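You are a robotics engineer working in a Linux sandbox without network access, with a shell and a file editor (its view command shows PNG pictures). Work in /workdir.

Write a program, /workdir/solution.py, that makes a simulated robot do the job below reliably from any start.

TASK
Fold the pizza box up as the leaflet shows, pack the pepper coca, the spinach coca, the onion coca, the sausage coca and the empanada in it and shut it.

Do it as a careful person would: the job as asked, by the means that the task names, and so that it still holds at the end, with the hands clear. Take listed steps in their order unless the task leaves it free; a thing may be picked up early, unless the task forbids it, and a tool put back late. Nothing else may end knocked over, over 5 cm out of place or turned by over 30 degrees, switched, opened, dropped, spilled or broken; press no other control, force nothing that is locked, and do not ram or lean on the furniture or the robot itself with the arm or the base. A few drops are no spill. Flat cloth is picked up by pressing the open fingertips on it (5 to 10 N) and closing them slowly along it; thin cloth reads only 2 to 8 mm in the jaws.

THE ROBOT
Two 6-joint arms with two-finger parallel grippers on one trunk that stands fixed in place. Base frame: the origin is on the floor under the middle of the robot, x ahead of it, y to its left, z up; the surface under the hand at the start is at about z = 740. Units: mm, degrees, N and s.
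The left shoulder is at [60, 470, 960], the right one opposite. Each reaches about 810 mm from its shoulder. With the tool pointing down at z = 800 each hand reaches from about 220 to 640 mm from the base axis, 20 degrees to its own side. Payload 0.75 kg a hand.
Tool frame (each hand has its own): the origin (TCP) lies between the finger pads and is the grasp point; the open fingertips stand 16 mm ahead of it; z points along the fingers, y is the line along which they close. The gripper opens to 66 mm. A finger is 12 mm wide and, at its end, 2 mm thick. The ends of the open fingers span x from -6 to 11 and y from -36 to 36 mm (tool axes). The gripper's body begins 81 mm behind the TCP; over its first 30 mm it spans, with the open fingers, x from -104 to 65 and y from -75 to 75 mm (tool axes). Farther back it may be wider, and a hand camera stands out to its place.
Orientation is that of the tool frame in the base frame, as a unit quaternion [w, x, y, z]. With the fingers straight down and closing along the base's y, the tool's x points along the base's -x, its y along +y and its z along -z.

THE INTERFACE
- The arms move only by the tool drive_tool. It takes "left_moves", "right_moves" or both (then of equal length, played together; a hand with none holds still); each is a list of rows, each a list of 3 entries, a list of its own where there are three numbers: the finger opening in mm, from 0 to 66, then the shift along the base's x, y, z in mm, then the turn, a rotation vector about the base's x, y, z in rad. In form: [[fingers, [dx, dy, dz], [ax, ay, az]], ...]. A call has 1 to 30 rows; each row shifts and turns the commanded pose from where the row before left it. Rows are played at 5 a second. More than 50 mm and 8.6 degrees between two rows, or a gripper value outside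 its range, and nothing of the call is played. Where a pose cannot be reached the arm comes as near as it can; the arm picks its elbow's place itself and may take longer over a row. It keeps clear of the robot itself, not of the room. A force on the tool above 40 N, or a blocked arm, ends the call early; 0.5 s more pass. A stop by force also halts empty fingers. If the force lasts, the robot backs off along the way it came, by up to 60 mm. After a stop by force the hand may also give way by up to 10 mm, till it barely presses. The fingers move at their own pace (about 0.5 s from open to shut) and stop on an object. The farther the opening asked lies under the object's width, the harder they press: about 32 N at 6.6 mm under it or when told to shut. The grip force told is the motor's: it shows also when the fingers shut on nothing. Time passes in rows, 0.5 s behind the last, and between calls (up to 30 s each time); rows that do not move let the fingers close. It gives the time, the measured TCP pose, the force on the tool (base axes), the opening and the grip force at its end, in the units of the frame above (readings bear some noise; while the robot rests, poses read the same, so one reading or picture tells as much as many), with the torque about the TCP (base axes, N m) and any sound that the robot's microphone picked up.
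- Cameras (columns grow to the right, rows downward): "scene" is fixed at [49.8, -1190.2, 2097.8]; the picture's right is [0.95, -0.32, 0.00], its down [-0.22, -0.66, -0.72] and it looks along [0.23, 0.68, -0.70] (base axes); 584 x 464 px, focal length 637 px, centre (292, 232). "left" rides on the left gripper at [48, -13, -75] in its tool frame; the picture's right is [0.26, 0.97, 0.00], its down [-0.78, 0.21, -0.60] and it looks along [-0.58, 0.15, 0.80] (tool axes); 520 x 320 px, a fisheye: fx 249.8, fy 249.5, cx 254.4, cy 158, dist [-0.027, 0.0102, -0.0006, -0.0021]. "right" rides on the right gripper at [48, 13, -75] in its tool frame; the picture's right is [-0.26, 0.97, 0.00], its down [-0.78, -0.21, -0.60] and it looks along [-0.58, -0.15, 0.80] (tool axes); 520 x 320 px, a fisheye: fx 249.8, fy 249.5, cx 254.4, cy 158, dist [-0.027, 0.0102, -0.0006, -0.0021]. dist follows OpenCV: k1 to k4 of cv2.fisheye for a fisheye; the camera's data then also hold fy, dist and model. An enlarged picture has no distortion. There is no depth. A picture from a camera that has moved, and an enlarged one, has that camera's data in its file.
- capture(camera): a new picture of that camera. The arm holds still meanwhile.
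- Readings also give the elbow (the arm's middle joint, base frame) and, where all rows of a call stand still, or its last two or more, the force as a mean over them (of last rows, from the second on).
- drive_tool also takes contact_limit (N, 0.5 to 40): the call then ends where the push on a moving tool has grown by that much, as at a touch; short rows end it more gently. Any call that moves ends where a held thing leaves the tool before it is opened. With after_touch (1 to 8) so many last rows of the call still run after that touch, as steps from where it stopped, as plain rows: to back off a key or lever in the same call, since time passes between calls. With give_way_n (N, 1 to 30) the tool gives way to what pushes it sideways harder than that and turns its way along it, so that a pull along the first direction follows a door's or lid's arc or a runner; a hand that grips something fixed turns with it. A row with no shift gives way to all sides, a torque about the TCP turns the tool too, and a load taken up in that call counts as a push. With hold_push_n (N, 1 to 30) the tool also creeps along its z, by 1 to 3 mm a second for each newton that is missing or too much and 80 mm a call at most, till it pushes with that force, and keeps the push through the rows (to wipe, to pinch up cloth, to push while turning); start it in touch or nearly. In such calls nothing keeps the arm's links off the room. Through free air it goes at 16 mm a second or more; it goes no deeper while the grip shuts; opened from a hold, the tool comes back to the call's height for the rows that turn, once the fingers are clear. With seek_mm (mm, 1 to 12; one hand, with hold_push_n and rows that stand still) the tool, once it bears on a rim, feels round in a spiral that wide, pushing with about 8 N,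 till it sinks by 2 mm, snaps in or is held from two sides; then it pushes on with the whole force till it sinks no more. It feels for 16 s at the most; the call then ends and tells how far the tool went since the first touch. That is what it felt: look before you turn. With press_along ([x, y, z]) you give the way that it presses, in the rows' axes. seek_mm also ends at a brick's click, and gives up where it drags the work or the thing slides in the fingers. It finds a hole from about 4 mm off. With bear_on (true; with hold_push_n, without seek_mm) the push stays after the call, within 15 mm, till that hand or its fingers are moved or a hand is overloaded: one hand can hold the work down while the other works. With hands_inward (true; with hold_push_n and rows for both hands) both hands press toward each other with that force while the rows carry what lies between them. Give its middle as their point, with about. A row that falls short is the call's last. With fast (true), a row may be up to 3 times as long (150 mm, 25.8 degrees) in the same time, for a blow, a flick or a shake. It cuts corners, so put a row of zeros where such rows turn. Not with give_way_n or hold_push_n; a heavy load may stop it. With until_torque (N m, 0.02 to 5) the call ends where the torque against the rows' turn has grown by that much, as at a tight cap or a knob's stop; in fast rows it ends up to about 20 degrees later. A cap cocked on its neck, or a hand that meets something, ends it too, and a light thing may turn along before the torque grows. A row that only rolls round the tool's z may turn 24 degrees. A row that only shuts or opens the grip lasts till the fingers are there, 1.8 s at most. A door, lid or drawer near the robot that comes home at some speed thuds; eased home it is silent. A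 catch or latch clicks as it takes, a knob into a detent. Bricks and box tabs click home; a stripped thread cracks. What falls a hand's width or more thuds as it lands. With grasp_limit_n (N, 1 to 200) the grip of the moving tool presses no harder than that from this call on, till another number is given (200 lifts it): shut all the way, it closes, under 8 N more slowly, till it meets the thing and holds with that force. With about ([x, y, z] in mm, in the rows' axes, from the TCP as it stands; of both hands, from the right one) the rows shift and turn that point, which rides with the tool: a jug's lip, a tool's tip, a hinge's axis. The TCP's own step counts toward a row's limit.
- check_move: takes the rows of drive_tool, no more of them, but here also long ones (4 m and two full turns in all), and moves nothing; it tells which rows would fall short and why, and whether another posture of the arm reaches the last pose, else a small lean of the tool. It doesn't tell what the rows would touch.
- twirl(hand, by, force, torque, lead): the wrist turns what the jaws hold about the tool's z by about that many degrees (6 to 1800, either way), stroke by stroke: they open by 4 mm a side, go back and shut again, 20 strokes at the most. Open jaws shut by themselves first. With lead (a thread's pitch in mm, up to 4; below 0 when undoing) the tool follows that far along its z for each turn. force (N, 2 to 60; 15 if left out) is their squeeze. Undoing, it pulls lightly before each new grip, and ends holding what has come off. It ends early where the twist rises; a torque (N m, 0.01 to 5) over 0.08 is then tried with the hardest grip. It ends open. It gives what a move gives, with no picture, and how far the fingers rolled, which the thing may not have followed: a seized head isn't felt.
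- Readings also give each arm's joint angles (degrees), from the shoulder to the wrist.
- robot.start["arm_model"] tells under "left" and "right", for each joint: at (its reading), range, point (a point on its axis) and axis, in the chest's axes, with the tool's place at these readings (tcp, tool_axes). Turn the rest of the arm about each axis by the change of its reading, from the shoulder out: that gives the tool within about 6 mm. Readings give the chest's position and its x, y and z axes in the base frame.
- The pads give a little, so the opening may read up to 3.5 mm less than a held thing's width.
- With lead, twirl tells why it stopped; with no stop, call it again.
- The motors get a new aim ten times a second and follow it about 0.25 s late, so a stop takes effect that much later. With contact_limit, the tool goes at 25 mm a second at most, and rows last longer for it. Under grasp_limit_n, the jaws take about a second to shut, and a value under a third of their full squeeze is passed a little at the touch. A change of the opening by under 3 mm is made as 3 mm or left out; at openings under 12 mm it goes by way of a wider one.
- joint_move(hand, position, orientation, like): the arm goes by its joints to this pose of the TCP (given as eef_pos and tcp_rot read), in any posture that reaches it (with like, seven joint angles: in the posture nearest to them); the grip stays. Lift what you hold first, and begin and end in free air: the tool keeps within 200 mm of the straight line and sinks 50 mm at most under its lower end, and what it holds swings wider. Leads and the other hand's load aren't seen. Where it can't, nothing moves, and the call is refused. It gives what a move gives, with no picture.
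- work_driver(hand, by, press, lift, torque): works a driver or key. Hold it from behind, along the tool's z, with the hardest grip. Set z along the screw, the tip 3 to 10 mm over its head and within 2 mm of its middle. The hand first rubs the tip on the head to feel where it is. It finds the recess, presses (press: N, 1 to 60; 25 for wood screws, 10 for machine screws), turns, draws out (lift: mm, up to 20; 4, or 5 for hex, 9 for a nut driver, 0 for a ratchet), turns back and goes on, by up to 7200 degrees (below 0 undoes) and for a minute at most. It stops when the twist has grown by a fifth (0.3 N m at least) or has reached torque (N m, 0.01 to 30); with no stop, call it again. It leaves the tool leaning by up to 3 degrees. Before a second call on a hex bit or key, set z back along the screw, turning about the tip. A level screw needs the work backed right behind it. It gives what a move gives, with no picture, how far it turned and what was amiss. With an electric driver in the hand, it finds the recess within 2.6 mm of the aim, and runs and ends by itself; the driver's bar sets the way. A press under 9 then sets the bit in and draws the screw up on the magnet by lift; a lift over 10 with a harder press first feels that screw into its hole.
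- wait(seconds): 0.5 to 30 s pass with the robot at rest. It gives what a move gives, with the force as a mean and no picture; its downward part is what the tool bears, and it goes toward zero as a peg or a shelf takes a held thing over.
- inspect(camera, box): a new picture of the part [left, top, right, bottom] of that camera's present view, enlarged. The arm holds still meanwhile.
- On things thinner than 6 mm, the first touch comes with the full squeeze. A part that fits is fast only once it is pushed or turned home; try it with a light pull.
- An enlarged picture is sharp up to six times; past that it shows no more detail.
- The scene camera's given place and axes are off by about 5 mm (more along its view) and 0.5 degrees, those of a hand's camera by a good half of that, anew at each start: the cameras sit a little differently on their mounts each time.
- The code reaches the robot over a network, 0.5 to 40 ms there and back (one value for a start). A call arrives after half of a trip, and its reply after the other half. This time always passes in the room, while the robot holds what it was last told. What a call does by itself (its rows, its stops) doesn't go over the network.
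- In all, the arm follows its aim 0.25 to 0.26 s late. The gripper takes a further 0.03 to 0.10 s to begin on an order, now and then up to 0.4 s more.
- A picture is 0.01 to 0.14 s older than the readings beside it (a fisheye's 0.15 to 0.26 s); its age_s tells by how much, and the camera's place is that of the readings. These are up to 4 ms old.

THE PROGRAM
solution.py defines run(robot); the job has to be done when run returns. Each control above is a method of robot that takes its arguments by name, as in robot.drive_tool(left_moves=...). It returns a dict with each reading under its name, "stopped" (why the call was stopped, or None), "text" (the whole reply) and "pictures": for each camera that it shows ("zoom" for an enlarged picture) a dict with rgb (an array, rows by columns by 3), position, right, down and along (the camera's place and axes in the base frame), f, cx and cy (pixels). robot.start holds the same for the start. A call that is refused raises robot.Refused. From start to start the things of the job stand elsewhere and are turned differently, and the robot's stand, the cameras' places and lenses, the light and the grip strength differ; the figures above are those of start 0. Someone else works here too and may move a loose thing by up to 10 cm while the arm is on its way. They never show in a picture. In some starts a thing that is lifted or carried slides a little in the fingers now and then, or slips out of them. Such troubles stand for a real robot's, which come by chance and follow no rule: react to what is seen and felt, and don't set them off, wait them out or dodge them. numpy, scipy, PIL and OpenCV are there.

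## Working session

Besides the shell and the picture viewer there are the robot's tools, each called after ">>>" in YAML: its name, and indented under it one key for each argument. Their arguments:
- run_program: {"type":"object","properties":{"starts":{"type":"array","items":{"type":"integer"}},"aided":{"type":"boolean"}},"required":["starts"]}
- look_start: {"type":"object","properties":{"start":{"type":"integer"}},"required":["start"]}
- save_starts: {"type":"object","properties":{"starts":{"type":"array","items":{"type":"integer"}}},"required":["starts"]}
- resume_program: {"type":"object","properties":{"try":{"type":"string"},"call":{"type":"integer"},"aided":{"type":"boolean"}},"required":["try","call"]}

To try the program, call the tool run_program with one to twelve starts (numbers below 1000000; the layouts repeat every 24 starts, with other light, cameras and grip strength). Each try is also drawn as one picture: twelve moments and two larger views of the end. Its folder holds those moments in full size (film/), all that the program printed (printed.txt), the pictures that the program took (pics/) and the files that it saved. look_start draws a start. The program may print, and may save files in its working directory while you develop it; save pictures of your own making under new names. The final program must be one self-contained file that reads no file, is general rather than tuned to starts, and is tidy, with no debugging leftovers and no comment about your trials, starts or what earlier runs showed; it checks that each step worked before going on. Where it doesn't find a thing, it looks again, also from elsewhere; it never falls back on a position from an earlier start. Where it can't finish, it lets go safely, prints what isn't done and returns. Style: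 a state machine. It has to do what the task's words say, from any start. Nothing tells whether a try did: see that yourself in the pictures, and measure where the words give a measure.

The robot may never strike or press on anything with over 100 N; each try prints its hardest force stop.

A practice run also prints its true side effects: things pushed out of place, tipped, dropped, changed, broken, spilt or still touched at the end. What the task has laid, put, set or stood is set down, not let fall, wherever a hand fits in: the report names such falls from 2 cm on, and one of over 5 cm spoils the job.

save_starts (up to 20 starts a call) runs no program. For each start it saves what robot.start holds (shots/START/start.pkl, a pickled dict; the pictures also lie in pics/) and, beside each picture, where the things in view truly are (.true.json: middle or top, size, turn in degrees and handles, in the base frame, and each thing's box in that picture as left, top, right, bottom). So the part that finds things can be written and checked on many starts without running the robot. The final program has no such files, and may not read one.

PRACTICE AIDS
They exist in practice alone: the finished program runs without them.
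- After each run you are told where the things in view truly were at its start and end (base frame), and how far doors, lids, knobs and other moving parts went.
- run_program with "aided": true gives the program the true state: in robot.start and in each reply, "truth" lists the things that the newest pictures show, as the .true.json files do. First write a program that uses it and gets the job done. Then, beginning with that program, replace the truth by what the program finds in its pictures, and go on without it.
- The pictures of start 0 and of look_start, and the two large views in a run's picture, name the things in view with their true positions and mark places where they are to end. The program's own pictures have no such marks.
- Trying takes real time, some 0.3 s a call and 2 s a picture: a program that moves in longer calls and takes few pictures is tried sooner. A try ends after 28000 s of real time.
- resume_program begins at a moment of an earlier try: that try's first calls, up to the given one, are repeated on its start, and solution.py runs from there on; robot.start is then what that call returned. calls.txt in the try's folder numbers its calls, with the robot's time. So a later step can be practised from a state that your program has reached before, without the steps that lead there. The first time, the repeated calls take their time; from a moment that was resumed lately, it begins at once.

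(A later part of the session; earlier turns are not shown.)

```bash
cd /workdir && cat src/d_vision.py src/e_room.py
```

```text
# ---------------------------------------------------------------- seeing the box

def sample(image, pixels):
    return ndimage.map_coordinates(image, [pixels[..., 1], pixels[..., 0]], order=1, mode="nearest")


def parabola_peak(profiles, index):
    """The fraction by which each profile's peak lies beside its highest sample."""
    a, b, c = (profiles[np.arange(len(index)), index + k] for k in (-1, 0, 1))
    return np.clip(0.5 * (a - c) / np.minimum(a - 2 * b + c, -1e-6), -1, 1)


class Picture:
    """A picture with its lens, and a mask of where it shows the room and not the robot."""

    def __init__(self, data, arm=None):
        self.rgb, self.arm = np.asarray(data["rgb"]), arm
        self.lens = {key: data.get(key) for key in ("f", "fy", "cx", "cy", "dist")}
        self.fisheye = data.get("model") == "fisheye"
        left, _, right = np.linalg.svd(np.c_[data["right"], data["down"], data["along"]])
        self.pose = pose(data["position"], left @ right)
        if arm:
            self.joints, self.mount = arm.read_joints(), inverse(arm.read_pose()) @ self.pose
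        self.pixel = 1 / data["f"]
        self.clear = np.zeros(self.rgb.shape[:2], np.uint8)
        self.clear[3:-3, 3:-3] = 1
        if self.fisheye:
            rows, columns = np.indices(self.clear.shape)
            self.clear[np.hypot(columns - data["cx"], rows - data["cy"]) > 245] = 0
        smooth = cv2.GaussianBlur(self.rgb.astype(np.float32), (0, 0), 0.6)
        self.white = np.maximum(smooth[..., 2] - 0.45 * smooth[..., 0], 0)
        self.scale = cv2.dilate(self.white, np.ones((7, 7), np.uint8)) + 0.3 * np.percentile(self.white, 95) + 3

    def project(self, points):
        """The pixels of points given in the camera's frame."""
        lens = self.lens
        if self.fisheye:
            radius = length(points[..., :2]) + 1e-9
            angle = np.minimum(np.arctan2(radius, points[..., 2]), 1.4)
            gain = angle * np.polyval([*lens["dist"][::-1], 1], angle ** 2) / radius
        else:
            gain = 1 / np.maximum(points[..., 2], 1e-3)
        focal = [lens["f"], lens["fy"] or lens["f"]]
        return points[..., :2] * gain[..., None] * focal + [lens["cx"] - 0.5, lens["cy"] - 0.5]

    def cells(self, pixels):
        """The nearest row and column, held within the picture."""
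        columns, rows = np.moveaxis(np.clip(np.rint(pixels), 0, np.array(self.clear.shape[::-1]) - 1).astype(int), -1, 0)
        return rows, columns

    def shows(self, pixels):
        return self.clear[self.cells(pixels)] > 0

    def hide(self, camera, parts):
        for part in parts:
            points = placed(inverse(camera), part)
            points = points[points[:, 2] > 0.2 * length(points)]
            if len(points) > 2:
                hull = cv2.convexHull(np.rint(self.project(points)).astype(np.int32))
                cv2.fillConvexPoly(self.clear, hull, 0)
                cv2.polylines(self.clear, [hull], True, 0, 5)

    def edge_maps(self, slack):
        """For twelve directions, how surely the white ends that way within some pixels."""
        gx, gy = (cv2.Sobel(self.white, cv2.CV_32F, *order) / (4 * self.scale) for order in ((1, 0), (0, 1)))
        strength = np.clip((np.hypot(gx, gy) - 0.08) / 0.17, 0, 1) * self.clear
        way = bearing(-gy, -gx)
        disc = cv2.getStructuringElement(cv2.MORPH_ELLIPSE, (2 * slack - 1,) * 2)
        return np.array([cv2.GaussianBlur(cv2.dilate(strength * (abs(wrapped(way - 30 * k)) < 27), disc), (0, 0), slack / 2)
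                         for k in range(12)])

    def find_edges(self, rays, across, reach):
        """How many pixels beside each ray the white ends, and whether it does so clearly."""
        steps = np.arange(-reach - 1.5, reach + 1.6, 0.5)
        pixels = self.project(rays[:, None] + across[:, None] * (steps * self.pixel)[:, None])
        white = sample(self.white, pixels)
        drop = (white[:, :-4] - white[:, 4:]) / sample(self.scale, pixels[:, 2:-2])
        steps, inner = steps[2:-2], drop[:, 1:-1]
        peaks = (inner >= drop[:, :-2]) & (inner > drop[:, 2:]) & (inner > 0.13) & self.shows(pixels[:, 3:-3])
        best = (peaks * np.minimum(inner, 0.35) / (1 + (steps[1:-1] / reach) ** 2 * 2)).argmax(1)
        return steps[best + 1] + 0.5 * parabola_peak(drop, best + 1), peaks.any(1)


def finger_lines(width):
    """Points on the fingertips' outlines, the way along each line, and a point inside that finger."""
    a, b = np.array([7.7, width / 2, FINGERTIP]), np.array([-2.6, width / 2, FINGERTIP])
    lines = ((a + Y, np.array([0.2, 0.46, -1]) * 18, 8), (a, b - a, 6), (b, np.array([-0.32, 0.09, -1]) * 25, 8))
    one = np.array([(start + way * share, unit(way), (2.5, width / 2 + 2, 6))
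                    for start, way, count in lines for share in np.linspace(0.2, 0.85, count)])
    return np.moveaxis(np.r_[one, one * [1, -1, 1]], 1, 0)


class Tracker:
    """A Kalman filter over each arm's joint offsets, camera mount and joint gains, the box's place and its creases."""
    PER_ARM = 18
    PLACE, ANGLES = slice(36, 39), slice(39, 39 + len(CREASES))
    SIZE = ANGLES.stop
    PICTURE_DOUBT = np.r_[[0.4] * 3, [0.1] * 3, [0.4] * len(CREASES)]

    def __init__(self):
        self.forget()

    def forget(self):
        self.x, self.guesses, self.fixed = np.zeros(self.SIZE), (), ()
        arm = [1.2, 1, 1, 2.5, 2, 1.5] + [3] * 3 + [0.3] * 3 + [0.006, 0.012, 0.012, 0.004, 0.006, 0.002]
        self.P = np.diag(np.array(arm * 2 + [300, 300, 90] + [0.2] * len(CREASES)) ** 2)

    def first(self, arm):
        return 0 if arm.name == "left" else self.PER_ARM

    def true_joints(self, arm, read, x=None):
        own = (self.x if x is None else x)[self.first(arm):]
        return read + own[:6] + own[12:18] * (read - arm.usual_joints)

    def motor_joints(self, arm, true):
        own = self.x[self.first(arm):]
        return arm.usual_joints + (true - own[:6] - arm.usual_joints) / (1 + own[12:18])

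    @property
    def place(self):
        return self.x[self.PLACE].copy()

    @property
    def angles(self):
        return dict(zip(CREASES, self.x[self.ANGLES]))

    @property
    def doubts(self):
        return dict(zip(CREASES, np.sqrt(np.diag(self.P))[self.ANGLES]))

    @property
    def place_doubt(self):
        return np.sqrt(np.diag(self.P))[self.PLACE]

    def knows(self, creases, within):
        return not self.guesses and self.place_doubt[2] < 1.2 and all(self.doubts[name] < within for name in creases)

    def assume(self, index, value, doubt):
        self.P[index, :] = self.P[:, index] = 0
        self.x[index], self.P[index, index] = value, doubt ** 2

    def assume_place(self, place, mm, degrees):
        for index, value, doubt in zip(np.r_[self.PLACE], place, (mm, mm, degrees)):
            self.assume(index, value, doubt)

    def assume_angle(self, crease, angle, doubt):
        self.assume(self.ANGLES.start + CREASES.index(crease), angle, doubt)

    def loosen(self, mm, degrees, creases=(), by=0.0):
        """The box may have moved by about so much, and some of its creases too."""
        doubt = np.r_[np.zeros(self.PLACE.start), mm, mm, degrees, [by * (name in set(creases) - set(self.fixed)) for name in CREASES]]
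        self.P += np.diag(doubt ** 2)

    def camera(self, picture, x=None):
        """Where a picture was truly taken from."""
        if picture.arm is None:
            return picture.pose
        arm, mount = picture.arm, (self.x if x is None else x)[self.first(picture.arm):][6:12]
        return arm.linkage.pose(self.true_joints(arm, picture.joints, x)) @ nudged(picture.mount, mount)

    def fit_fingers(self, picture):
        """Find where the camera sits on the hand from the outlines of the fingertips."""
        arm = picture.arm
        span = slice(self.first(arm) + 6, self.first(arm) + 12)
        mount = nudged(picture.mount, self.x[span])
        spread = self.P[span, span] + np.diag([0.25] * 3 + [0.06] * 3) ** 2
        points, along, inside = finger_lines(arm.width)
        image = cv2.GaussianBlur(picture.rgb.astype(np.float32).max(2), (0, 0), 0.7)

        def outline(change):
            at, ahead, within = picture.project(placed(inverse(nudged(mount, change)), [points, points + along, inside]))
            normal = unit((ahead - at)[:, ::-1] * [1, -1])
            return at, normal * np.sign(((at - within) * normal).sum(1))[:, None]

        change = np.zeros(6)
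        if spread[0, 0] > 2:
            slides, logarithm, tries = grid(range(-26, 27), range(-26, 27))[:, None], np.log(image + 10), []
            for depth in np.arange(-7.5, 8, 2.5):
                at, normal = outline(np.r_[mount[:3, 2] * depth, 0, 0, 0])
                rise = sample(logarithm, at + slides + normal * 1.5) - sample(logarithm, at + slides - normal * 1.5)
                score = np.clip(rise, -0.5, 0.6).sum(1)
                tries.append((score.max(), *(-slides[score.argmax(), 0] * (105 - depth) * picture.pixel), depth))
            change[:3] = mount[:3, :3] @ max(tries)[1:]
        for reach in (4, 3, 2, 2):
            at, normal = outline(change)
            steps = np.arange(-reach - 1, reach + 1.1, 0.5)
            profile = sample(image, at[:, None] + normal[:, None] * steps[:, None])
            rise = profile[:, 2:] - profile[:, :-2]
            best = rise[:, 1:-1].argmax(1) + 1
            error, clear = steps[best + 1] + 0.5 * parabola_peak(rise, best), rise[np.arange(len(at)), best] > 10
            J = np.stack([((outline(change + 0.1 * e)[0] - at) * normal).sum(1) / 0.1 for e in np.eye(6)], 1)
            weight = clear / (1 + (3 * error / reach) ** 2) ** 2 / 0.6 ** 2
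            information = J.T @ (J * weight[:, None]) + inverse(spread)
            change += np.linalg.solve(information, J.T @ (weight * error) - inverse(spread) @ change)
        if (clear & (abs(error) < 1)).sum() > 24:
            gain = self.P[:, span] @ inverse(spread)
            self.x = self.x + gain @ change
            self.P = self.P - gain @ (spread - inverse(information)) @ gain.T

    def assume_angles(self, guess):
        for crease, (angle, doubt) in guess.items():
            self.assume_angle(crease, angle, doubt)

    def expect_either(self, *guesses):
        """Some creases are in one of several states, each given as angles with their doubts."""
        self.guesses = guesses
        self.assume_angles(guesses[0])

    def fix(self, guess):
        """Some creases can no longer move."""
        self.assume_angles(guess)
        self.guesses, self.fixed = (), tuple(guess)

    def possible_angles(self):
        """The states that the box may be in, as far as is known."""
        angles, doubts = self.angles, self.doubts
        for guess, sign in product(self.guesses or [{}], (-1.5, 0, 1.5)):
            states = {**{name: (angles[name], doubts[name]) for name in CREASES}, **guess}
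            yield {name: angle + sign * doubt for name, (angle, doubt) in states.items()}

    def second_thought(self, fit):
        """Search anew for each panel that is not where it was thought to be, in case that fits far better."""
        for crease in (name for name in fit.contradicted if name not in self.fixed):
            doubter = copy.deepcopy(self)
            doubter.assume_angles({name: (angle, 20) for name, angle in self.angles.items() if hangs_on(name, crease)})
            other = BoxFit(doubter, fit.picture, fit.guess)
            other.run()
            is_better = other.matched > max(fit.matched + 8, 0.78 * other.expected) and other.score > fit.score + 20
            if is_better and abs(other.x - fit.x)[self.ANGLES].max() > 12:
                return other
        return fit

    def fit_box(self, picture):
        """Match the box's model to a picture. Tells whether the picture agrees with it."""
        fits = []
        for guess in self.guesses or [{}]:
            self.assume_angles(guess)
            fits.append(BoxFit(self, picture, guess))
            fits[-1].run()
        fit = max(fits, key=lambda fit: fit.score)
        self.assume_angles(fit.guess)
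        fit = self.second_thought(fit)
        if fit.matched < min(max(0.5 * fit.expected, 40), max(0.75 * fit.expected, 20)):
            return fit.expected < 25 or fit.matched > 0.55 * fit.expected
        close = [other for other in fits if other.score > fit.score - 12]
        if all(abs(other.x - fit.x)[self.ANGLES].max() < 10 for other in close):
            self.x, self.P, self.guesses = fit.x[:self.SIZE], inverse(fit.information)[:self.SIZE, :self.SIZE], ()
        return True


class BoxFit:
    """One picture's match: a coarse search for the place and for doubtful creases, then a fine fit of all."""

    def __init__(self, tracker, picture, guess):
        self.tracker, self.picture, self.guess = tracker, picture, guess
        self.prior = np.r_[tracker.x, np.zeros(len(tracker.PICTURE_DOUBT))]
        self.x = self.prior.copy()
        self.spread = np.diag(np.r_[np.zeros(tracker.SIZE), tracker.PICTURE_DOUBT ** 2])
        self.spread[:tracker.SIZE, :tracker.SIZE] = tracker.P
        self.information = inverse(self.spread)
        self.open = np.array([doubt > 2.5 for doubt in tracker.doubts.values()])
        self.matched, self.expected, self.contradicted = 0, 0, []

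    def run(self):
        wrist = self.tracker.first(self.picture.arm) + 3
        self.search_place()
        self.refine((4, 3) if self.spread[wrist, wrist] < 0.3 else (12, 12, 9, 6, 4, 3))
        self.search_angles()
        self.refine((4, 3, 2, 2))

    @property
    def score(self):
        return self.matched - (self.expected - self.matched)

    def camera(self, x):
        """The camera's pose in the box's frame."""
        T = inverse(planar(x[Tracker.PLACE])) @ self.tracker.camera(self.picture, x)
        return nudged(T, x[Tracker.SIZE:][:6])

    def angles(self):
        return dict(zip(CREASES, self.x[Tracker.ANGLES] + self.x[Tracker.SIZE + 6:]))

    def sensitivity(self):
        """How the camera's pose and the creases change with the state."""
        G, here, first = np.zeros((6 + len(CREASES), len(self.x))), self.camera(self.x), self.tracker.first(self.picture.arm)
        for k in np.r_[first:first + Tracker.PER_ARM, Tracker.PLACE]:
            G[:6, k] = difference(self.camera(self.x + 1e-3 * np.eye(len(self.x))[k]), here) / 1e-3
        G[6:, Tracker.ANGLES], G[:, Tracker.SIZE:] = np.eye(len(CREASES)), np.eye(len(G))
        return G

    def settled(self):
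        """The samples that hang on no crease whose angle is still open."""
        return ~SOLID.turns_with[:, self.open].any(1)[SOLID.panels]

    def support(self, maps, camera, points, across):
        """How well the picture bears out each edge point, seen from a camera or from each of many."""
        view = inverse(camera)
        at = self.picture.project(placed(view, points))
        way = self.picture.project(placed(view, points + across)) - at
        heading = np.rint(bearing(way[..., 1], way[..., 0]) / 30).astype(int) % 12
        return (maps[(heading, *self.picture.cells(at))] - 0.3) * self.picture.shows(at)

    def search_place(self):
        camera = self.camera(self.x)
        G = self.sensitivity()[:6]
        doubt = np.sqrt(np.diag(G @ self.spread @ G.T))
        mm, degrees = self.tracker.place_doubt[:2].max() + doubt[3:5].max() * camera[2, 3] / 57, doubt[5]
        points, across, _ = SOLID.edges(self.angles(), camera[:3, 3], self.picture.pixel, self.settled())
        if len(points) < 20:
            return
        pick = np.linspace(0, len(points) - 1, min(len(points), 160)).astype(int)
        best = np.zeros(3)
        reach = np.clip(3 * np.array([mm, mm, degrees]), [4, 4, 1.5], [110, 110, 24])
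        for _ in range(2):
            slack = int(np.clip(reach[0] / 9 / (camera[2, 3] * self.picture.pixel), 2, 8))
            moves = best + grid(*(np.linspace(-r, r, n) for r, n in zip(reach, (17, 17, 11))))
            score = self.support(self.picture.edge_maps(slack), inverse(planar(moves, 0)) @ camera, points[pick], across[pick])
            best = moves[(score.sum(1) - 0.5 * ((moves / [mm + 1, mm + 1, degrees + 0.5]) ** 2).sum(1)).argmax()]
            reach = reach / 4
            if slack == 2:
                break
        self.x[Tracker.PLACE] += np.r_[(planar(self.x[Tracker.PLACE])[:2, :2] @ best[:2]), best[2]]

    def search_angles(self):
        maps, camera = self.picture.edge_maps(2), self.camera(self.x)
        for k in np.flatnonzero(self.open):
            name, index = CREASES[k], Tracker.ANGLES.start + k
            self.open[k] = False
            among = SOLID.turns_with[SOLID.panels, k] & self.settled()
            doubt = np.sqrt(self.spread[index, index])
            reach = max(3 * doubt, 24)
            tries = np.arange(-reach, reach + 1, 0.7 if name in ("back wall", "lid") else 1.5)
            tries = tries[abs(self.prior[index] + tries - 60) < 130]
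            scores = np.array([self.support(maps, camera, *SOLID.edges(
                {**self.angles(), name: self.prior[index] + off}, camera[:3, 3], self.picture.pixel, among)[:2]).sum()
                for off in tries])
            ranks = scores - np.minimum(0.5 * (tries / doubt) ** 2, 5)
            best = ranks.argmax()
            rivals = ranks[abs(tries - tries[best]) > 12]
            if among.any() and scores[best] > 2 and ranks[best] > rivals.max(initial=-9) + 1:
                self.x[index] = self.prior[index] + tries[best]
            else:
                self.open[k] = True

    def refine(self, reaches):
        for reach in reaches:
            camera, angles, picture = self.camera(self.x), self.angles(), self.picture
            points, across, index = SOLID.edges(angles, camera[:3, 3], picture.pixel, self.settled())
            keep = picture.shows(picture.project(placed(inverse(camera), points)))
            keep &= placed(planar(self.x[Tracker.PLACE]), points)[:, 0] > STAND_EDGE + 5
            points, across, index = points[keep], across[keep], index[keep]
            sight = points - camera[:3, 3]
            span = length(sight) * picture.pixel
            error, found = picture.find_edges(unit(sight) @ camera[:3, :3], across @ camera[:3, :3], reach)
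            hinges, axes = SOLID.crease_axes(angles)
            lever = (np.cross(axes, points[:, None] - hinges) * across[:, None]).sum(2) * SOLID.turns_with[SOLID.panels[index]]
            J = np.c_[-across, -np.radians(np.cross(sight, across)), np.radians(lever)] / span[:, None] @ self.sensitivity()
            doubt = 0.5 ** 2 + (SOLID.doubt[index] / span) ** 2
            change, slack = np.zeros(len(self.x)), inverse(self.spread)
            for scale in (reach / 2, reach / 3):
                weight = found / (1 + (error - J @ change) ** 2 / (scale ** 2 + doubt)) ** 2 / doubt / max(4, scale ** 2)
                self.information = J.T @ (J * weight[:, None]) + slack
                change = np.linalg.solve(self.information, J.T @ (weight * error) - slack @ (self.x - self.prior))
            self.x += change
        met = found & ((error - J @ change) ** 2 < 1 + doubt)
        self.matched, self.expected = met.sum(), len(met)
        own = {name: met[SOLID.panels[index] == k] for k, name in enumerate(CREASES, 1)}
        self.contradicted = [name for name, hits in own.items() if len(hits) >= 10 and hits.mean() < 0.35]


# ---------------------------------------------------------------- seeing the room

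class Chart:
    """A square grid laid over the table, on which pictures are drawn as if from above."""

    def __init__(self, corner, size, cell):
        self.corner, self.cell = np.array(corner, float), cell
        self.shape = tuple(int(side / cell) for side in size)
        self.points = (self.corner + cell * grid(*map(range, self.shape))).reshape(self.shape + (2,))

    def index(self, points):
        cells = np.clip(np.rint((points[..., :2] - self.corner) / self.cell), 0, np.array(self.shape) - 1).astype(int)
        return cells[..., 0], cells[..., 1]

    def draw(self, picture, camera, z=TABLE):
        """The picture's colours on the level plane at z, and where it shows that plane."""
        points = placed(inverse(camera), np.dstack([self.points, np.full(self.shape, z)]))
        pixels = picture.project(points).astype(np.float32)
        seen = picture.shows(pixels) & (points[..., 2] > 0.2 * length(points))
        return cv2.remap(picture.rgb, pixels, None, cv2.INTER_LINEAR).astype(np.float32), seen

    def mask(self, polygons, margin=0.0):
        image = np.zeros(self.shape, np.uint8)
        for polygon in polygons:
            corners = np.rint((polygon[:, 1::-1] - self.corner[::-1]) / self.cell * 16).astype(np.int32)
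            cv2.fillPoly(image, [corners], 1, shift=4)
        return self.distance(image > 0) <= margin

    def distance(self, mask):
        return np.minimum(cv2.distanceTransform(np.uint8(~mask), cv2.DIST_L2, 5), 1e3) * self.cell

    def match(self, evidence, polygons, yaws, band):
        """The score and the (x, y, yaw) at which a shape best covers the evidence, with none in a band round it."""
        reach = self.cell * int(max(length(polygon).max() for polygon in polygons) / self.cell + band / self.cell + 1)
        stamp, found = Chart((-reach, -reach), (2 * reach + self.cell,) * 2, self.cell), []
        for yaw in yaws:
            distance = stamp.distance(stamp.mask([polygon @ turn(Z, yaw)[:2, :2].T for polygon in polygons]))
            inside, around = distance == 0, (distance > 0) & (distance <= band)
            kernel = np.float32(inside / inside.sum() - around / around.sum())
            score = cv2.filter2D(np.float32(evidence), -1, kernel, borderType=cv2.BORDER_CONSTANT)
            found.append((score.max(), *self.points[np.unravel_index(score.argmax(), self.shape)], yaw))
        return max(found)[0], np.array(max(found)[1:])


TABLE_CHART = Chart((100, -850), (800, 1700), 4)


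def redness(rgb):
    return np.log((rgb[..., 0] + 5) / (rgb[..., 2] + 5))


def whiteness(rgb, seen):
    """1 for white, -1 for brown, 0 for what is hidden or dark."""
    value = np.clip((0.38 - redness(rgb)) / 0.15, -1, 1)
    bright = rgb[..., 2] > 0.5 * np.percentile(rgb[..., 2][seen], 90)
    return value * seen * ((value < 0) | bright)


def find_blank(views):
    """Where the flat blank lies, roughly, from pictures and the poses of their cameras."""
    evidence = np.mean([whiteness(*TABLE_CHART.draw(*view)) for view in views], 0)
    return TABLE_CHART.match(evidence, [panel.outline for panel in PANELS.values()], range(0, 360, 4), 30)


class Room:
    """How high things stand on and round the table: the robot's stand, the leaflet and the boards."""
    BOARDS = ((265, 100), (180, 100))
    STAND_TOP, STAND_BERTH = 845, 8
    LEAFLET_SLOPE, LEAFLET_HEIGHT, LADEN_BOARD = 1.5, 275, 32
    FIRM_FROM = 280

    def __init__(self):
        self.boards = []
        self.leaflet = np.zeros(TABLE_CHART.shape, bool)
        self.update()

    def chart(self, views, box):
        """Find the leaflet and the boards in pictures taken while the flat blank lies at this pose."""
        chart = TABLE_CHART
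        blank = chart.mask([placed(box, np.pad(panel.outline, ((0, 0), (0, 1)))) for panel in PANELS.values()], 10)
        white = np.array([whiteness(*chart.draw(*view)) for view in views])
        ahead = (chart.points[..., 0] > 400) & ~blank
        solid = ahead & (white.max(0) > 0.5) & ((white < -0.5).sum(0) < 0.34 * (white > 0.5).sum(0))
        solid = cv2.morphologyEx(np.uint8(solid), cv2.MORPH_OPEN, np.ones((4, 4), np.uint8))
        self.leaflet = cv2.morphologyEx(solid, cv2.MORPH_CLOSE, np.ones((15, 15), np.uint8)) > 0
        self.find_boards(views, blank | self.leaflet)

    def find_boards(self, views, taken):
        """The long board lies on one side of the robot and the short one on the other."""
        chart, total, count = TABLE_CHART, 0, 0
        for view in views:
            rgb, seen = chart.draw(*view, TABLE + 10)
            wood = seen & (redness(rgb) > 0.4) & ~taken
            if wood.sum() > 500:
                yellow = np.log(rgb + 3) @ [-0.6, 1, -0.4]
                total, count = total + wood * np.clip((yellow - np.median(yellow[wood])) / 0.06 - 0.6, -1, 1), count + wood
        halves = [np.where(side * chart.points[..., 1] > 0, total / np.maximum(count, 1), -1) for side in (1, -1)]
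        pairs = [[(*chart.match(half, [rectangle(*size)[:, :2]], range(0, 180, 4), 16), size) for half, size in zip(halves, sizes)]
                 for sizes in (self.BOARDS, self.BOARDS[::-1])]
        best = max(pairs, key=lambda pair: pair[0][0] + pair[1][0])
        self.boards = [(place, size) for score, place, size in best if score > 0.45]
        self.update()

    def update(self):
        chart = TABLE_CHART
        boards = chart.mask([placed(planar(place), rectangle(*size)) for place, size in self.boards])
        slope = np.minimum(chart.distance(~self.leaflet) * self.LEAFLET_SLOPE, self.LEAFLET_HEIGHT)
        heights = np.maximum(slope, boards * self.LADEN_BOARD)
        stand = chart.points[..., 0] <= STAND_EDGE + self.STAND_BERTH
        heights[stand] = self.STAND_TOP - TABLE
        self.room_left = chart.distance(boards | self.leaflet)
        levels = np.arange(0, 300, 10)
        spans = np.array([chart.distance(heights > level) for level in levels], np.float32)
        above = np.maximum(levels[:, None] - levels - 5, 0)
        self.gaps = np.array([np.hypot(spans, rise[:, None, None]).min(0) for rise in above], np.float32)

    def gap(self, points):
        """How far points are from the things in the room."""
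        level = np.clip((points[..., 2] - TABLE) // 10, 0, len(self.gaps) - 1).astype(int)
        return self.gaps[(level, *TABLE_CHART.index(points))]

    def ease(self, paths):
        """How well the hand stays clear of the room along each path; below 0 it does not."""
        body, fingers = placed(paths, HAND_CORNERS), placed(paths, FINGER_CORNERS)
        return np.min([(self.gap(body).min(-1) - 8) / 6, (self.gap(fingers).min(-1) - 4) / 6,
                       (body[..., 2].min(-1) - TABLE - 12) / 6], axis=(0, -1))

    def card_gap(self, boxes, angles):
        """How far the box, at each of these poses, lies from the boards, the leaflet and the stand."""
        rim = np.unique(np.rint(card_points(angles)[:, :2] / 12) * 12, axis=0)
        rim = rim[(cKDTree(rim).query(rim, 5)[0][:, -1] > 13)]
        gap = self.room_left[TABLE_CHART.index(placed(boxes, np.pad(rim, ((0, 0), (0, 1)))))].min(-1)
        return np.minimum(gap, self.stand_gap(boxes, card_corners(angles)))

    @staticmethod
    def stand_gap(boxes, card):
        """How far from the stand those points of the card are that do not fit under it."""
        return placed(boxes, card[card[:, 2] > 20])[..., 0].min(-1, initial=1e3) - STAND_EDGE
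```

```bash
cd /workdir && cat src/i_lid.py src/z_job.py
```

```text
# ---------------------------------------------------------------- the lid

class RaiseLid(Skill):
    """Bend the back wall up by lifting the lid at a wing, while the other hand holds the tray down."""
    WIDTH, GOAL, SECONDS = 30.0, 60.0, 30

    def __init__(self, rig, angles=None):
        super().__init__(rig, angles)
        self.start = self.angles.get("back wall", 0)
        holder = Grip(rig, (50, 25, 0), angles=angles) if rig.set_down else Hold(rig, grid((0, -40, 40), (15, -10, 40)), angles=angles)
        self.helpers, self.raises = [holder], ["back wall"]

    def ways(self):
        for name, flip, tipped in product(WINGS, (1, -1), (0, -15, 15)):
            yield abs(tipped) / 50, name, flip, tipped

    def setup(self, name, flip, tipped):
        self.name, self.flip, self.tipped = name, flip, tipped

    def at(self, angle):
        """The hand stays about upright while the wing turns between its fingers."""
        wing, bent = PANELS[self.name], self.angles[self.name]
        spot = placed(panel_poses({"back wall": angle, self.name: bent})[self.name], wing.crease + 25 * wing.out + 10 * Y)
        R = panel_poses({"back wall": 0.1 * angle, self.name: bent})[self.name][:3, :3]
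        return tip_at(spot, R @ attitude(Y * sin(self.tipped) - wing.out * cos(self.tipped), Z * self.flip))

    def outline(self):
        return [self.at(angle) for angle in np.linspace(self.start, self.GOAL, 4)]

    def run(self):
        rig, arm, (holder,) = self.rig, self.arm, self.helpers
        holder.take()
        self.sight(backed(self.at(self.start), 75), 40)
        self.angles = rig.angles
        self.hover(backed(self.at(self.start), 30), self.WIDTH)
        arm.move(self.step(self.at(self.start)), pace=10)
        arm.move(Step(width=0), STILL, grasp_limit_n=200)
        rest = springback(self.GOAL) - 3
        self.tracker.loosen(3, 1.5, [self.name], 3)
        self.tracker.assume_angle("back wall", rest, 9)
        self.tracker.assume_angle("lid", 0, 4)
        arm.move(*(self.step(self.at(angle)) for angle in np.linspace(self.start, self.GOAL, 13)[1:]), STILL)
        rig.wait(self.SECONDS)
        arm.move(*(self.step(self.at(angle)) for angle in np.linspace(self.GOAL, rest, 8)[1:]))
        arm.glide(Step(width=40), STILL, self.step(backed(self.at(rest), 80)), pace=30)
        holder.let_go()


class Brace(Skill):
    """Hold the box by pressing on the top of its front, from ahead of it so that the lid can come down."""
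    WIDTH = 45.0

    def ways(self):
        return [(0, 45), (0.1, 50), (0.2, 40)]

    def setup(self, tipped):
        self.pressing = tip_at(np.array([0, -89, 54]), leaning(Y, tipped), x=7.7)

    def outline(self):
        return [self.pressing]

    def take(self):
        self.sight(shifted(self.pressing, 70 * Z))
        self.hover(shifted(self.pressing, 8 * Z))
        self.arm.move(self.step(self.pressing), Step(force=-8 * Z), pace=4)
        self.arm.holding = True


class Tuck(Skill):
    """Bend the flap in with the pad of one finger and lead it down behind the front, then press the lid shut."""
    BERTH = 10
    # the lid's angle and the flap's
    PATH = ((70, 66), (70, 72), (71, 78), (71, 84), (72, 90), (72, 95), (72, 100), (72, 104), (75, 104), (78, 104), (80, 103))

    def ways(self):
        for flip, tipped in product((1, -1), (12, 18)):
            yield tipped / 40, flip, tipped

    def setup(self, flip, tipped):
        self.flip, self.rotation = flip, attitude(lean(Y, tipped), Y * flip)

    def front_finger_at(self, point):
        return tip_at(point, self.rotation, -self.flip * OPEN / 2)

    def at(self, lid, flap, off=0.0):
        T = panel_poses({"back wall": 89, "lid": lid, FLAP: flap})[FLAP]
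        return self.front_finger_at(placed(T, PANELS[FLAP].crease + 23 * Y - (THICKNESS / 2 + off) * Z))

    def on_lid(self):
        return self.front_finger_at(np.array([0, -66, 54]))

    def outline(self):
        return [self.at(62, 60, 30), self.at(*self.PATH[-1]), self.on_lid()]

    def taken_by(self, main, box):
        return main.arm.cloud([box @ main.backstop], main.WIDTH)

    def take(self):
        """Come over from the front's top and take the lid's spring on the flap."""
        arm, lid, flap = self.arm, self.rig.angles["lid"], self.rig.angles[FLAP]
        here, ahead = inverse(self.rig.box) @ arm.aim, shifted(self.at(lid, flap, 30), 20 * Z)
        arm.glide(RELAX, self.step(shifted(here, 15 * Z - 10 * Y)), self.step(shifted(here, 25 * Z - 55 * Y)),
                  self.step(pose(ahead[:3, 3] - 85 * Y, here[:3, :3]), OPEN), pace=30)
        arm.glide(*arm.route(self.rig.box @ shifted(ahead, -30 * Y)), pace=30)
        self.rig.look(arm)
        lid, self.rest = self.rig.angles["lid"], self.rig.angles[FLAP]
        self.hover(self.at(lid, self.rest, 18))
        arm.move(self.step(self.at(lid, self.rest)), self.step(self.at(max(lid + 4, 66), self.rest + 5), None, -Z), pace=5)

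    def run(self):
        rig, arm = self.rig, self.arm
        pushes = [0.08 * max(flap - self.rest, 0) for _, flap in self.PATH]
        for row, push in zip(self.PATH, pushes):
            rig.move({arm: [self.step(self.at(*row), None, push * Y - 2 * Z)], arm.other: [self.step(force=-push * Y)]}, 5)
        here = inverse(rig.box) @ arm.aim
        rig.move({arm: [RELAX, self.step(shifted(here, 5 * Z - 15 * Y)), self.step(shifted(here, 60 * Z - 15 * Y))],
                  arm.other: [RELAX]}, 10)
        arm.glide(self.step(shifted(self.on_lid(), 55 * Z)), pace=30)
        arm.move(self.step(self.on_lid(), None, -3 * Z), Step(force=-10 * Z), pace=6)
        rig.wait(30)
        self.let_go()


class Shut(Skill):
    """Swing the lid over with one hand, which then backs the box while the other one tucks the flap in."""
    WIDTH, HANDED_OVER = 45.0, 58.0
    lookout = None

    def __init__(self, rig, angles=None):
        super().__init__(rig, angles)
        self.wall, self.lid = self.angles.get("back wall", 0), self.angles.get("lid", 0)
        self.helpers = [Brace(rig, angles), Tuck(rig, angles)]

    def ways(self):
        return [(0, 55), (0.1, 60), (0.2, 65), (0.2, 50)]

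    def setup(self, tipped):
        self.rotation = leaning(-Y, tipped)
        self.backstop = tip_at(np.array([0, 94, 42]), self.rotation, x=-2.6)

    def at(self, wall, lid, along, off=0.0):
        T = panel_poses({"back wall": wall, "lid": lid})["lid"]
        return tip_at(placed(T, PANELS["lid"].crease + along * Y - (THICKNESS / 2 + off) * Z), self.rotation)

    def path(self):
        """The poses and pushes that first raise the back wall and then bend the lid over."""
        first = np.interp(self.wall + self.lid, (40, 90), (160, 80))
        rows = [(self.at(wall, self.lid, min(first, np.interp(wall, (35, 50, 62, 76, 90), (160, 150, 130, 100, 80)))), -1.5 * Y)
                for wall in np.linspace(self.wall, 90, 8)]
        return rows + [(self.at(90, lid, 80 + lid / 5), -1.5 * Y - (lid > 40) * Z)
                       for lid in np.linspace(self.lid, self.HANDED_OVER, 7)[1:]]

    def approach(self):
        return self.at(self.wall, self.lid, np.interp(self.wall + self.lid, (40, 90), (160, 80)), 30)

    def outline(self):
        return [shifted(self.approach(), 50 * Y)] + [T for T, _ in self.path()[1::3]] + [self.backstop]

    def run(self):
        rig, arm, (brace, tuck) = self.rig, self.arm, self.helpers
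        brace.take()
        self.fly(shifted(self.approach(), 90 * Y + 20 * Z))
        self.hover(self.approach())
        for name, angle in (("back wall", 60), ("lid", 30)):
            self.tracker.assume_angle(name, angle, 25)
        arm.move(*(self.step(T, None, push) for T, push in self.path()), STILL, pace=15)
        self.tracker.loosen(2, 0.7, [FLAP], 3)
        self.tracker.assume_angles(dict.fromkeys(BACK_EARS + ("back wall",), (90, 1)))
        self.tracker.assume_angle("lid", self.HANDED_OVER + 6, 5)
        tuck.take()
        here = inverse(rig.box) @ arm.aim
        arm.glide(RELAX, self.step(shifted(here, 30 * Z + 10 * Y)), self.step(shifted(self.backstop, 70 * Z + 40 * Y)),
                  self.step(shifted(self.backstop, 25 * Y)), pace=30)
        self.hover(shifted(self.backstop, 6 * Y))
        arm.move(self.step(self.backstop), pace=3)
        self.tracker.loosen(5, 2)
        self.tracker.expect_either({"back wall": (88, 2), "lid": (93, 2), FLAP: (85, 2)},
                                   {"back wall": (60, 12), "lid": (55, 14), FLAP: (62, 10)})
        tuck.run()
        arm.glide(self.step(shifted(self.backstop, 40 * Y + 30 * Z)))


# ---------------------------------------------------------------- the job

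class Job:
    """The state machine. Each state looks at what is done, does one step and names the next state."""
    AT_EASE = 0.35
    STAGES = {"survey": "finding the blank", "fold_sides": "the sides", "fold_ears": "the ears", "fold_front": "the front",
              "fold_wings": "the wings", "fold_flap": "the flap", "raise_lid": "raising the lid",
              "pack": "packing", "shut": "shutting the lid"}

    def __init__(self, robot):
        self.rig = Rig(robot)
        self.tracker = self.rig.tracker
        self.tries, self.force_stops, self.bends = Counter(), Counter(), {}
        self.stage, self.doing, self.trouble, self.last_seen = "survey", None, None, []

    def run(self, state="survey"):
        while state:
            self.stage = state if state in self.STAGES else self.stage
            try:
                state = self.step(state)
            except Stopped as stop:
                self.force_stops[self.doing] += "force" in str(stop)
                state = "recover"
            except Stuck as stuck:
                self.trouble, state = stuck, "give_up"

    def step(self, state):
        return getattr(self, state)()

    def attempt(self, what, most):
        """Count a try at something, and tell how many came before it."""
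        self.doing = what
        self.tries[what] += 1
        if self.tries[what] > most:
            raise Stuck(f"{what} did not work in {most} tries")
        return self.tries[what] - 1

    def once_before(self, what, preparation):
        """Tells whether a preparation is still allowed before the next try at something, and counts it."""
        key = preparation, what, self.tries[what]
        self.tries[key] += 1
        return self.tries[key] == 1

    # ---- troubles

    def let_go(self):
        rig = self.rig
        for arm in rig.arms:
            arm.fixed_lag, arm.holding = None, False
        low = [arm for arm in rig.arms if arm.aim[2, 3] < rig.safe_height() - 10]
        if low:
            rig.move({arm: [Step(None, max(arm.width + 14 * (arm.reading("grip_force") > 1), 24), NO_FORCE), STILL] for arm in low})
            rig.move({arm: [Step(backed(arm.aim, 60))] for arm in low}, 15, free=True)

    def recover(self):
        """After a move that ended early: let go, draw back and look again."""
        self.attempt("getting clear", 30)
        self.let_go()
        if self.stage != "survey":
            self.tracker.loosen(15, 5, CREASES, 1)
            self.tracker.loosen(0, 0, LID_CHAIN + (FLAP,), 8 * (self.stage == "pack"))
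            self.rig.inspect([name for name, doubt in self.tracker.doubts.items() if doubt > 2.5], 2.5)
        return self.stage

    def give_up(self):
        with suppress(Stopped):
            self.let_go()
            self.rig.park(*self.rig.arms)
        print(f"Not done: {', '.join(list(self.STAGES.values())[list(self.STAGES).index(self.stage):])} ({self.trouble}).")

    # ---- finding things

    def survey(self):
        """Find the blank, learn the arms' offsets on it, and chart the table."""
        rig, aside = self.rig, 40 * self.attempt("finding the blank", 3)
        self.tracker.forget()
        pictures = [rig.picture(arm) for arm in rig.arms]
        for y, tipped in ((170 + aside, -12), (170 + aside, 15), (450, 18), (420, -8)):
            views = {arm: pose((330 + 3 * tipped, y * arm.side, 1060), attitude(lean(X, tipped), Y)) for arm in rig.arms}
            rig.move({arm: arm.route(view, OPEN) for arm, view in views.items()}, 45, 8, free=True)
            pictures += [rig.picture(arm) for arm in rig.arms]
        scene = Picture(rig.robot.capture(camera="scene")["pictures"]["scene"])
        self.tracker.assume_place(find_blank([(view, self.tracker.camera(view)) for view in [scene] + pictures[:6]])[1], 15, 3)
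        if sum(self.tracker.fit_box(picture) for picture in pictures[2:6] + pictures[:2]) < 3:
            return "survey"
        rig.room.chart([(picture, self.tracker.camera(picture)) for picture in pictures], rig.box)
        if not all(self.calibrate(arm) for arm in rig.arms):
            return "survey"
        rig.room.chart([(picture, self.tracker.camera(picture)) for picture in pictures], rig.box)
        return "fold_sides"

    def calibrate(self, arm):
        """Look at the blank in several postures. Tells whether it was found where it was expected."""
        rig, found = self.rig, 0
        spots = placed(rig.box, grid((-40, 0, 40), range(-100, 260, 20), (0,)))
        spot = spots[(abs(length((spots - arm.linkage.shoulder)[:, :2]) - 470) + abs(spots[:, 0] - 380) / 3).argmin()]
        for shift, tipped, roll in (((-20, 50, 140), 0, 0), ((30, 20, 130), 10, -50), ((0, 0, 110), 10, 50)):
            point = spot + np.multiply(shift, [1, arm.side, 1])
            rig.fly(arm, pose(point, arm.natural(point, tipped) @ turn(Z, roll * arm.side)))
            found += rig.look(arm)
        rig.park(arm)
        return found >= 2

    # ---- finding a place to work

    def ahead(self, group):
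        """The moves of a group, which one place of the box should suit, and those of the next group."""
        rig, sides = self.rig, dict.fromkeys(SIDES, 93)
        tray = dict.fromkeys(SIDES + FRONT_EARS + BACK_EARS + FRONT_CHAIN, 90)
        creased = {**tray, **dict.fromkeys(WINGS, 95), FLAP: 60}
        groups = {"sides": [skill for name in SIDES for skill in (Pry(rig, name, {}), Press(rig, name, angles={}))],
                  "ears": [Twist(rig, name, angles={**sides, name: -40}) for name in FRONT_EARS + BACK_EARS],
                  "front": [Front(rig, sides)],
                  "wings": [skill for name in WINGS + (FLAP,) for skill in (Pry(rig, name, tray), Press(rig, name, angles=tray))],
                  "lid": [RaiseLid(rig, creased)],
                  "pack": self.packing(),
                  "shut": [Shut(rig, {**creased, "back wall": 25})]}
        return [skills for skills in list(groups.values())[list(groups).index(group):] if skills][:2]

    def perform(self, skill, group, what, most, creases=(), within=1.5):
        """Make a move and look at these creases, or first bring the box to where it can be made. Tells which."""
        rig = self.rig
        if not self.tracker.knows(creases, 3) and self.once_before(what, "looking"):
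            rig.inspect(creases, 2.5)
            return False
        variety = self.tries[what] // 2
        possible = skill.choose(rig.box, variety)
        now = skill.comfort(rig.box[None])[0] if possible else 0
        if now < self.AT_EASE and (self.once_before(what, "moving the box") or not possible):
            if self.move_box_for(skill, group, now):
                return False
            if not skill.choose(rig.box, variety):
                raise Stuck(f"there is no place for {what}")
        self.attempt(what, most)
        skill.run()
        rig.inspect(creases, within, skill.lookout)
        return True

    def move_box_for(self, skill, group, now):
        """Bring the box to a better place for a move and for those that follow. Tells whether there is one."""
        rig, here = self.rig, self.tracker.place
        places = grid(range(330, 450, 10), range(-260, 261, 20), 180 * np.round(here[2] / 180) + np.arange(-30, 31, 7.5))
        gap = np.min([rig.room.card_gap(planar(here + (places - here) * share), rig.angles) + 20 * (1 - share)
                      for share in (0.33, 0.67, 1)], 0)
        places, gap = places[gap > 10], gap[gap > 10]
        comfort = np.minimum(skill.comfort(planar(places)), 1)
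        keep = np.flatnonzero(comfort > max(min(comfort.max(initial=0) - 0.3, 0.6), now + 0.15))
        keep = keep[::len(keep) // 250 + 1]
        places, merit = places[keep], (3 * comfort + np.minimum(gap, 30) / 30)[keep]
        for weight, skills in zip((1, 0.3), self.ahead(group)):
            merit += weight * sum(np.clip(other.comfort(planar(places)), 0, 1) for other in skills)
        merit -= length((places - here) * [1, 1, 3]) / 300
        places = places[np.argsort(-merit)]
        while len(places):
            if skill.choose(planar(places[0])) and self.move_box(places[0]):
                return True
            places = places[length((places - places[0]) * [1, 1, 3]) > 30]
        return False

    def move_box(self, place):
        """Bring the box to a place, or some of the way there. Tells whether the hands could."""
        rig = self.rig
        way = np.r_[placed(inverse(rig.box), np.r_[place[:2], TABLE])[:2], place[2] - self.tracker.place[2]]
        for share in (1, 0.6, 0.3):
            for mover in (Grip(rig, (40, 0, 60), way * share), Drag(rig, way * share)):
                if mover.choose(rig.box):
                    self.attempt("moving the box", 25)
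                    mover.run()
                    rig.inspect()
                    return True
        return False

    # ---- folding

    def bend_for(self, name, rest, first):
        """How far to bend a crease so that it comes to rest at an angle, learning from the last try."""
        last, now = self.bends.get(name), self.rig.angles[name]
        return first if last is None else last + (rest - now) / 0.63 * (abs(rest - now) < 15)

    def fold_flaps(self, names, group, least, rest, first_bend, seconds):
        """One step in folding the sides, the wings or the flap. Tells whether they all stand far enough."""
        rig, angles = self.rig, self.rig.angles
        todo = [name for name in names if angles[name] < least]
        if not todo:
            return True
        name = min(todo, key=lambda name: angles[name] > 7)
        if angles[name] < 7:
            what = f"lifting the {name}"
            self.perform(Pry(rig, name, pressing=30 - 2.5 * (self.force_stops[what] % 3)), group, what, 10, [name], 2)
        else:
            press = Press(rig, name, self.bend_for(name, rest, first_bend), seconds)
            if self.perform(press, group, f"folding the {name}", 7, [name], 1):
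                self.bends[name] = press.goal
        return False

    def fold_sides(self):
        return "fold_ears" if self.fold_flaps(SIDES, "sides", 92, 96, 156, 60) else "fold_sides"

    def fold_ears(self):
        angles = self.rig.angles
        todo = [name for name in FRONT_EARS + BACK_EARS if angles[name] < (78 if name in FRONT_EARS else 89)]
        if not todo:
            return "fold_front"
        name, what = todo[0], f"folding the {todo[0]}"
        self.perform(Twist(self.rig, name, min(168 + 4 * self.tries[what], 180)), "ears", what, 6, [name])
        return "fold_ears"

    def fold_front(self):
        """Done when both tabs have clicked, or when the front has stayed rolled through several tries."""
        rig, what = self.rig, "rolling the front"
        wall, top, inner = (rig.angles[name] for name in FRONT_CHAIN)
        rolled = wall > 84 and top + inner > 165
        if rig.is_locked or rolled and self.tries[what] >= 4:
            self.tracker.fix(Front.LOCKED)
            return "fold_wings"
        if wall < 15 and min(rig.angles[name] for name in FRONT_EARS) < 75:
            return "fold_ears"
        for name in SIDES:
            standing = f"standing the {name} upright"
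            if rig.angles[name] < 90.5 and not rolled and self.tries[standing] <= self.tries[what]:
                self.perform(Grip(rig, (40, 0, 60), sides=[name]), "front", standing, 9, [name])
                return "fold_front"
        self.perform(Front(rig), "front", what, 7, FRONT_CHAIN, 2.5)
        return "fold_front"

    def fold_wings(self):
        return "fold_flap" if self.fold_flaps(WINGS, "wings", 92, 98, 158, 30) else "fold_wings"

    def fold_flap(self):
        return "raise_lid" if self.fold_flaps([FLAP], "wings", 53, 60, 108, 0) else "fold_flap"

    def raise_lid(self):
        if self.rig.angles["back wall"] > 15:
            return "pack"
        self.perform(RaiseLid(self.rig), "lid", "raising the lid", 5, LID_CHAIN)
        return "raise_lid"

    # ---- packing

    def find_foods(self):
        """Look over the boards, then where a food went missing, then over the whole table, until all have been seen."""
        rig = self.rig
        turn = self.attempt("finding the food", 12)
        spots = self.last_seen[::-1] + [np.r_[place[:2], TABLE + BOARD] for place, _ in rig.room.boards]
        spots += [placed(rig.box, THICKNESS * Z)] + list(grid((400, 600), (-600, -400, -200, 0, 200, 400, 600), (TABLE + 5,)))
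        for spot in spots:
            views = list(rig.vantages(spot))
            for arm, view in (views[turn % 2:] + views)[:2]:
                if len(rig.foods) + len(rig.packed) < len(FOODS):
                    rig.fly(arm, view)
                    rig.look_for_foods(arm, spot)
        return "pack"

    def packing(self):
        """A move for each food that is still to be packed: the first to the middle, the others each to their own side."""
        rig = self.rig
        foods = [rig.foods[name] for name in FOODS if name in rig.foods]
        free = free_places(rig.packed.values())
        first = int(not rig.packed)
        pairs = [*zip(foods[:first], free), *zip(sorted(foods[first:], key=lambda food: food.place[1]),
                                                 sorted(free[first:], key=lambda place: placed(rig.box, place * [1, 1, 0])[1]))]
        return [Pack(rig, *pair) for pair in sorted(pairs, key=lambda pair: FOODS.index(pair[0].name))]

    def pack(self):
        rig = self.rig
        if len(rig.packed) == len(FOODS):
            return "check_tray"
        if len(rig.packed) + len(rig.foods) < len(FOODS):
            return "find_foods"
        moves = self.packing()
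        hardest = min(moves, key=lambda move: move.comfort(rig.box[None])[0])
        now = max(hardest.comfort(rig.box[None])[0], 0)
        if now < self.AT_EASE and self.once_before("packing", "moving the box"):
            self.move_box_for(hardest, "pack", now)
            return "pack"
        move, what = moves[0], f"packing the {moves[0].food.name}"
        if not move.choose(rig.box):
            elsewhere = [Pack(rig, move.food, place) for place in free_places(rig.packed.values())]
            move = next((other for other in elsewhere if other.choose(rig.box)), move)
        if rig.in_tray(move.food) is not None and (self.tries[what] > 3 or not move.choose(rig.box)):
            rig.accept(move.food)
            return "pack"
        move.wary = self.tries[what] < 2
        try:
            if self.perform(move, "pack", what, 8):
                rig.look_for_foods(move.arm, placed(rig.box, np.r_[move.place[:2], THICKNESS]), 100)
        finally:
            self.last_seen = [move.food.pose[:3, 3]] + [np.r_[arm.pose[:2, 3], TABLE + 5] for arm in [move.arm] if arm]
        return "pack"

    def check_tray(self):
        rig, middle = self.rig, placed(self.rig.box, THICKNESS * Z)
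        if self.attempt("checking the tray", 20) < 3:
            for arm, view in islice(rig.vantages(middle), 1):
                rig.fly(arm, view)
                rig.look_for_foods(arm, middle)
        self.tracker.loosen(0, 0, LID_CHAIN, 3)
        return "pack" if rig.foods else "shut"

    # ---- shutting

    def shut(self):
        angles = self.rig.angles
        if angles["back wall"] > 80 and angles["back wall"] + angles["lid"] > 172:
            return "finish"
        if angles["back wall"] < 14:
            return "raise_lid"
        self.perform(Shut(self.rig), "shut", "shutting the lid", 6, LID_CHAIN)
        return "shut"

    def finish(self):
        self.rig.park(*self.rig.arms)


def run(robot):
    Job(robot).run()
```

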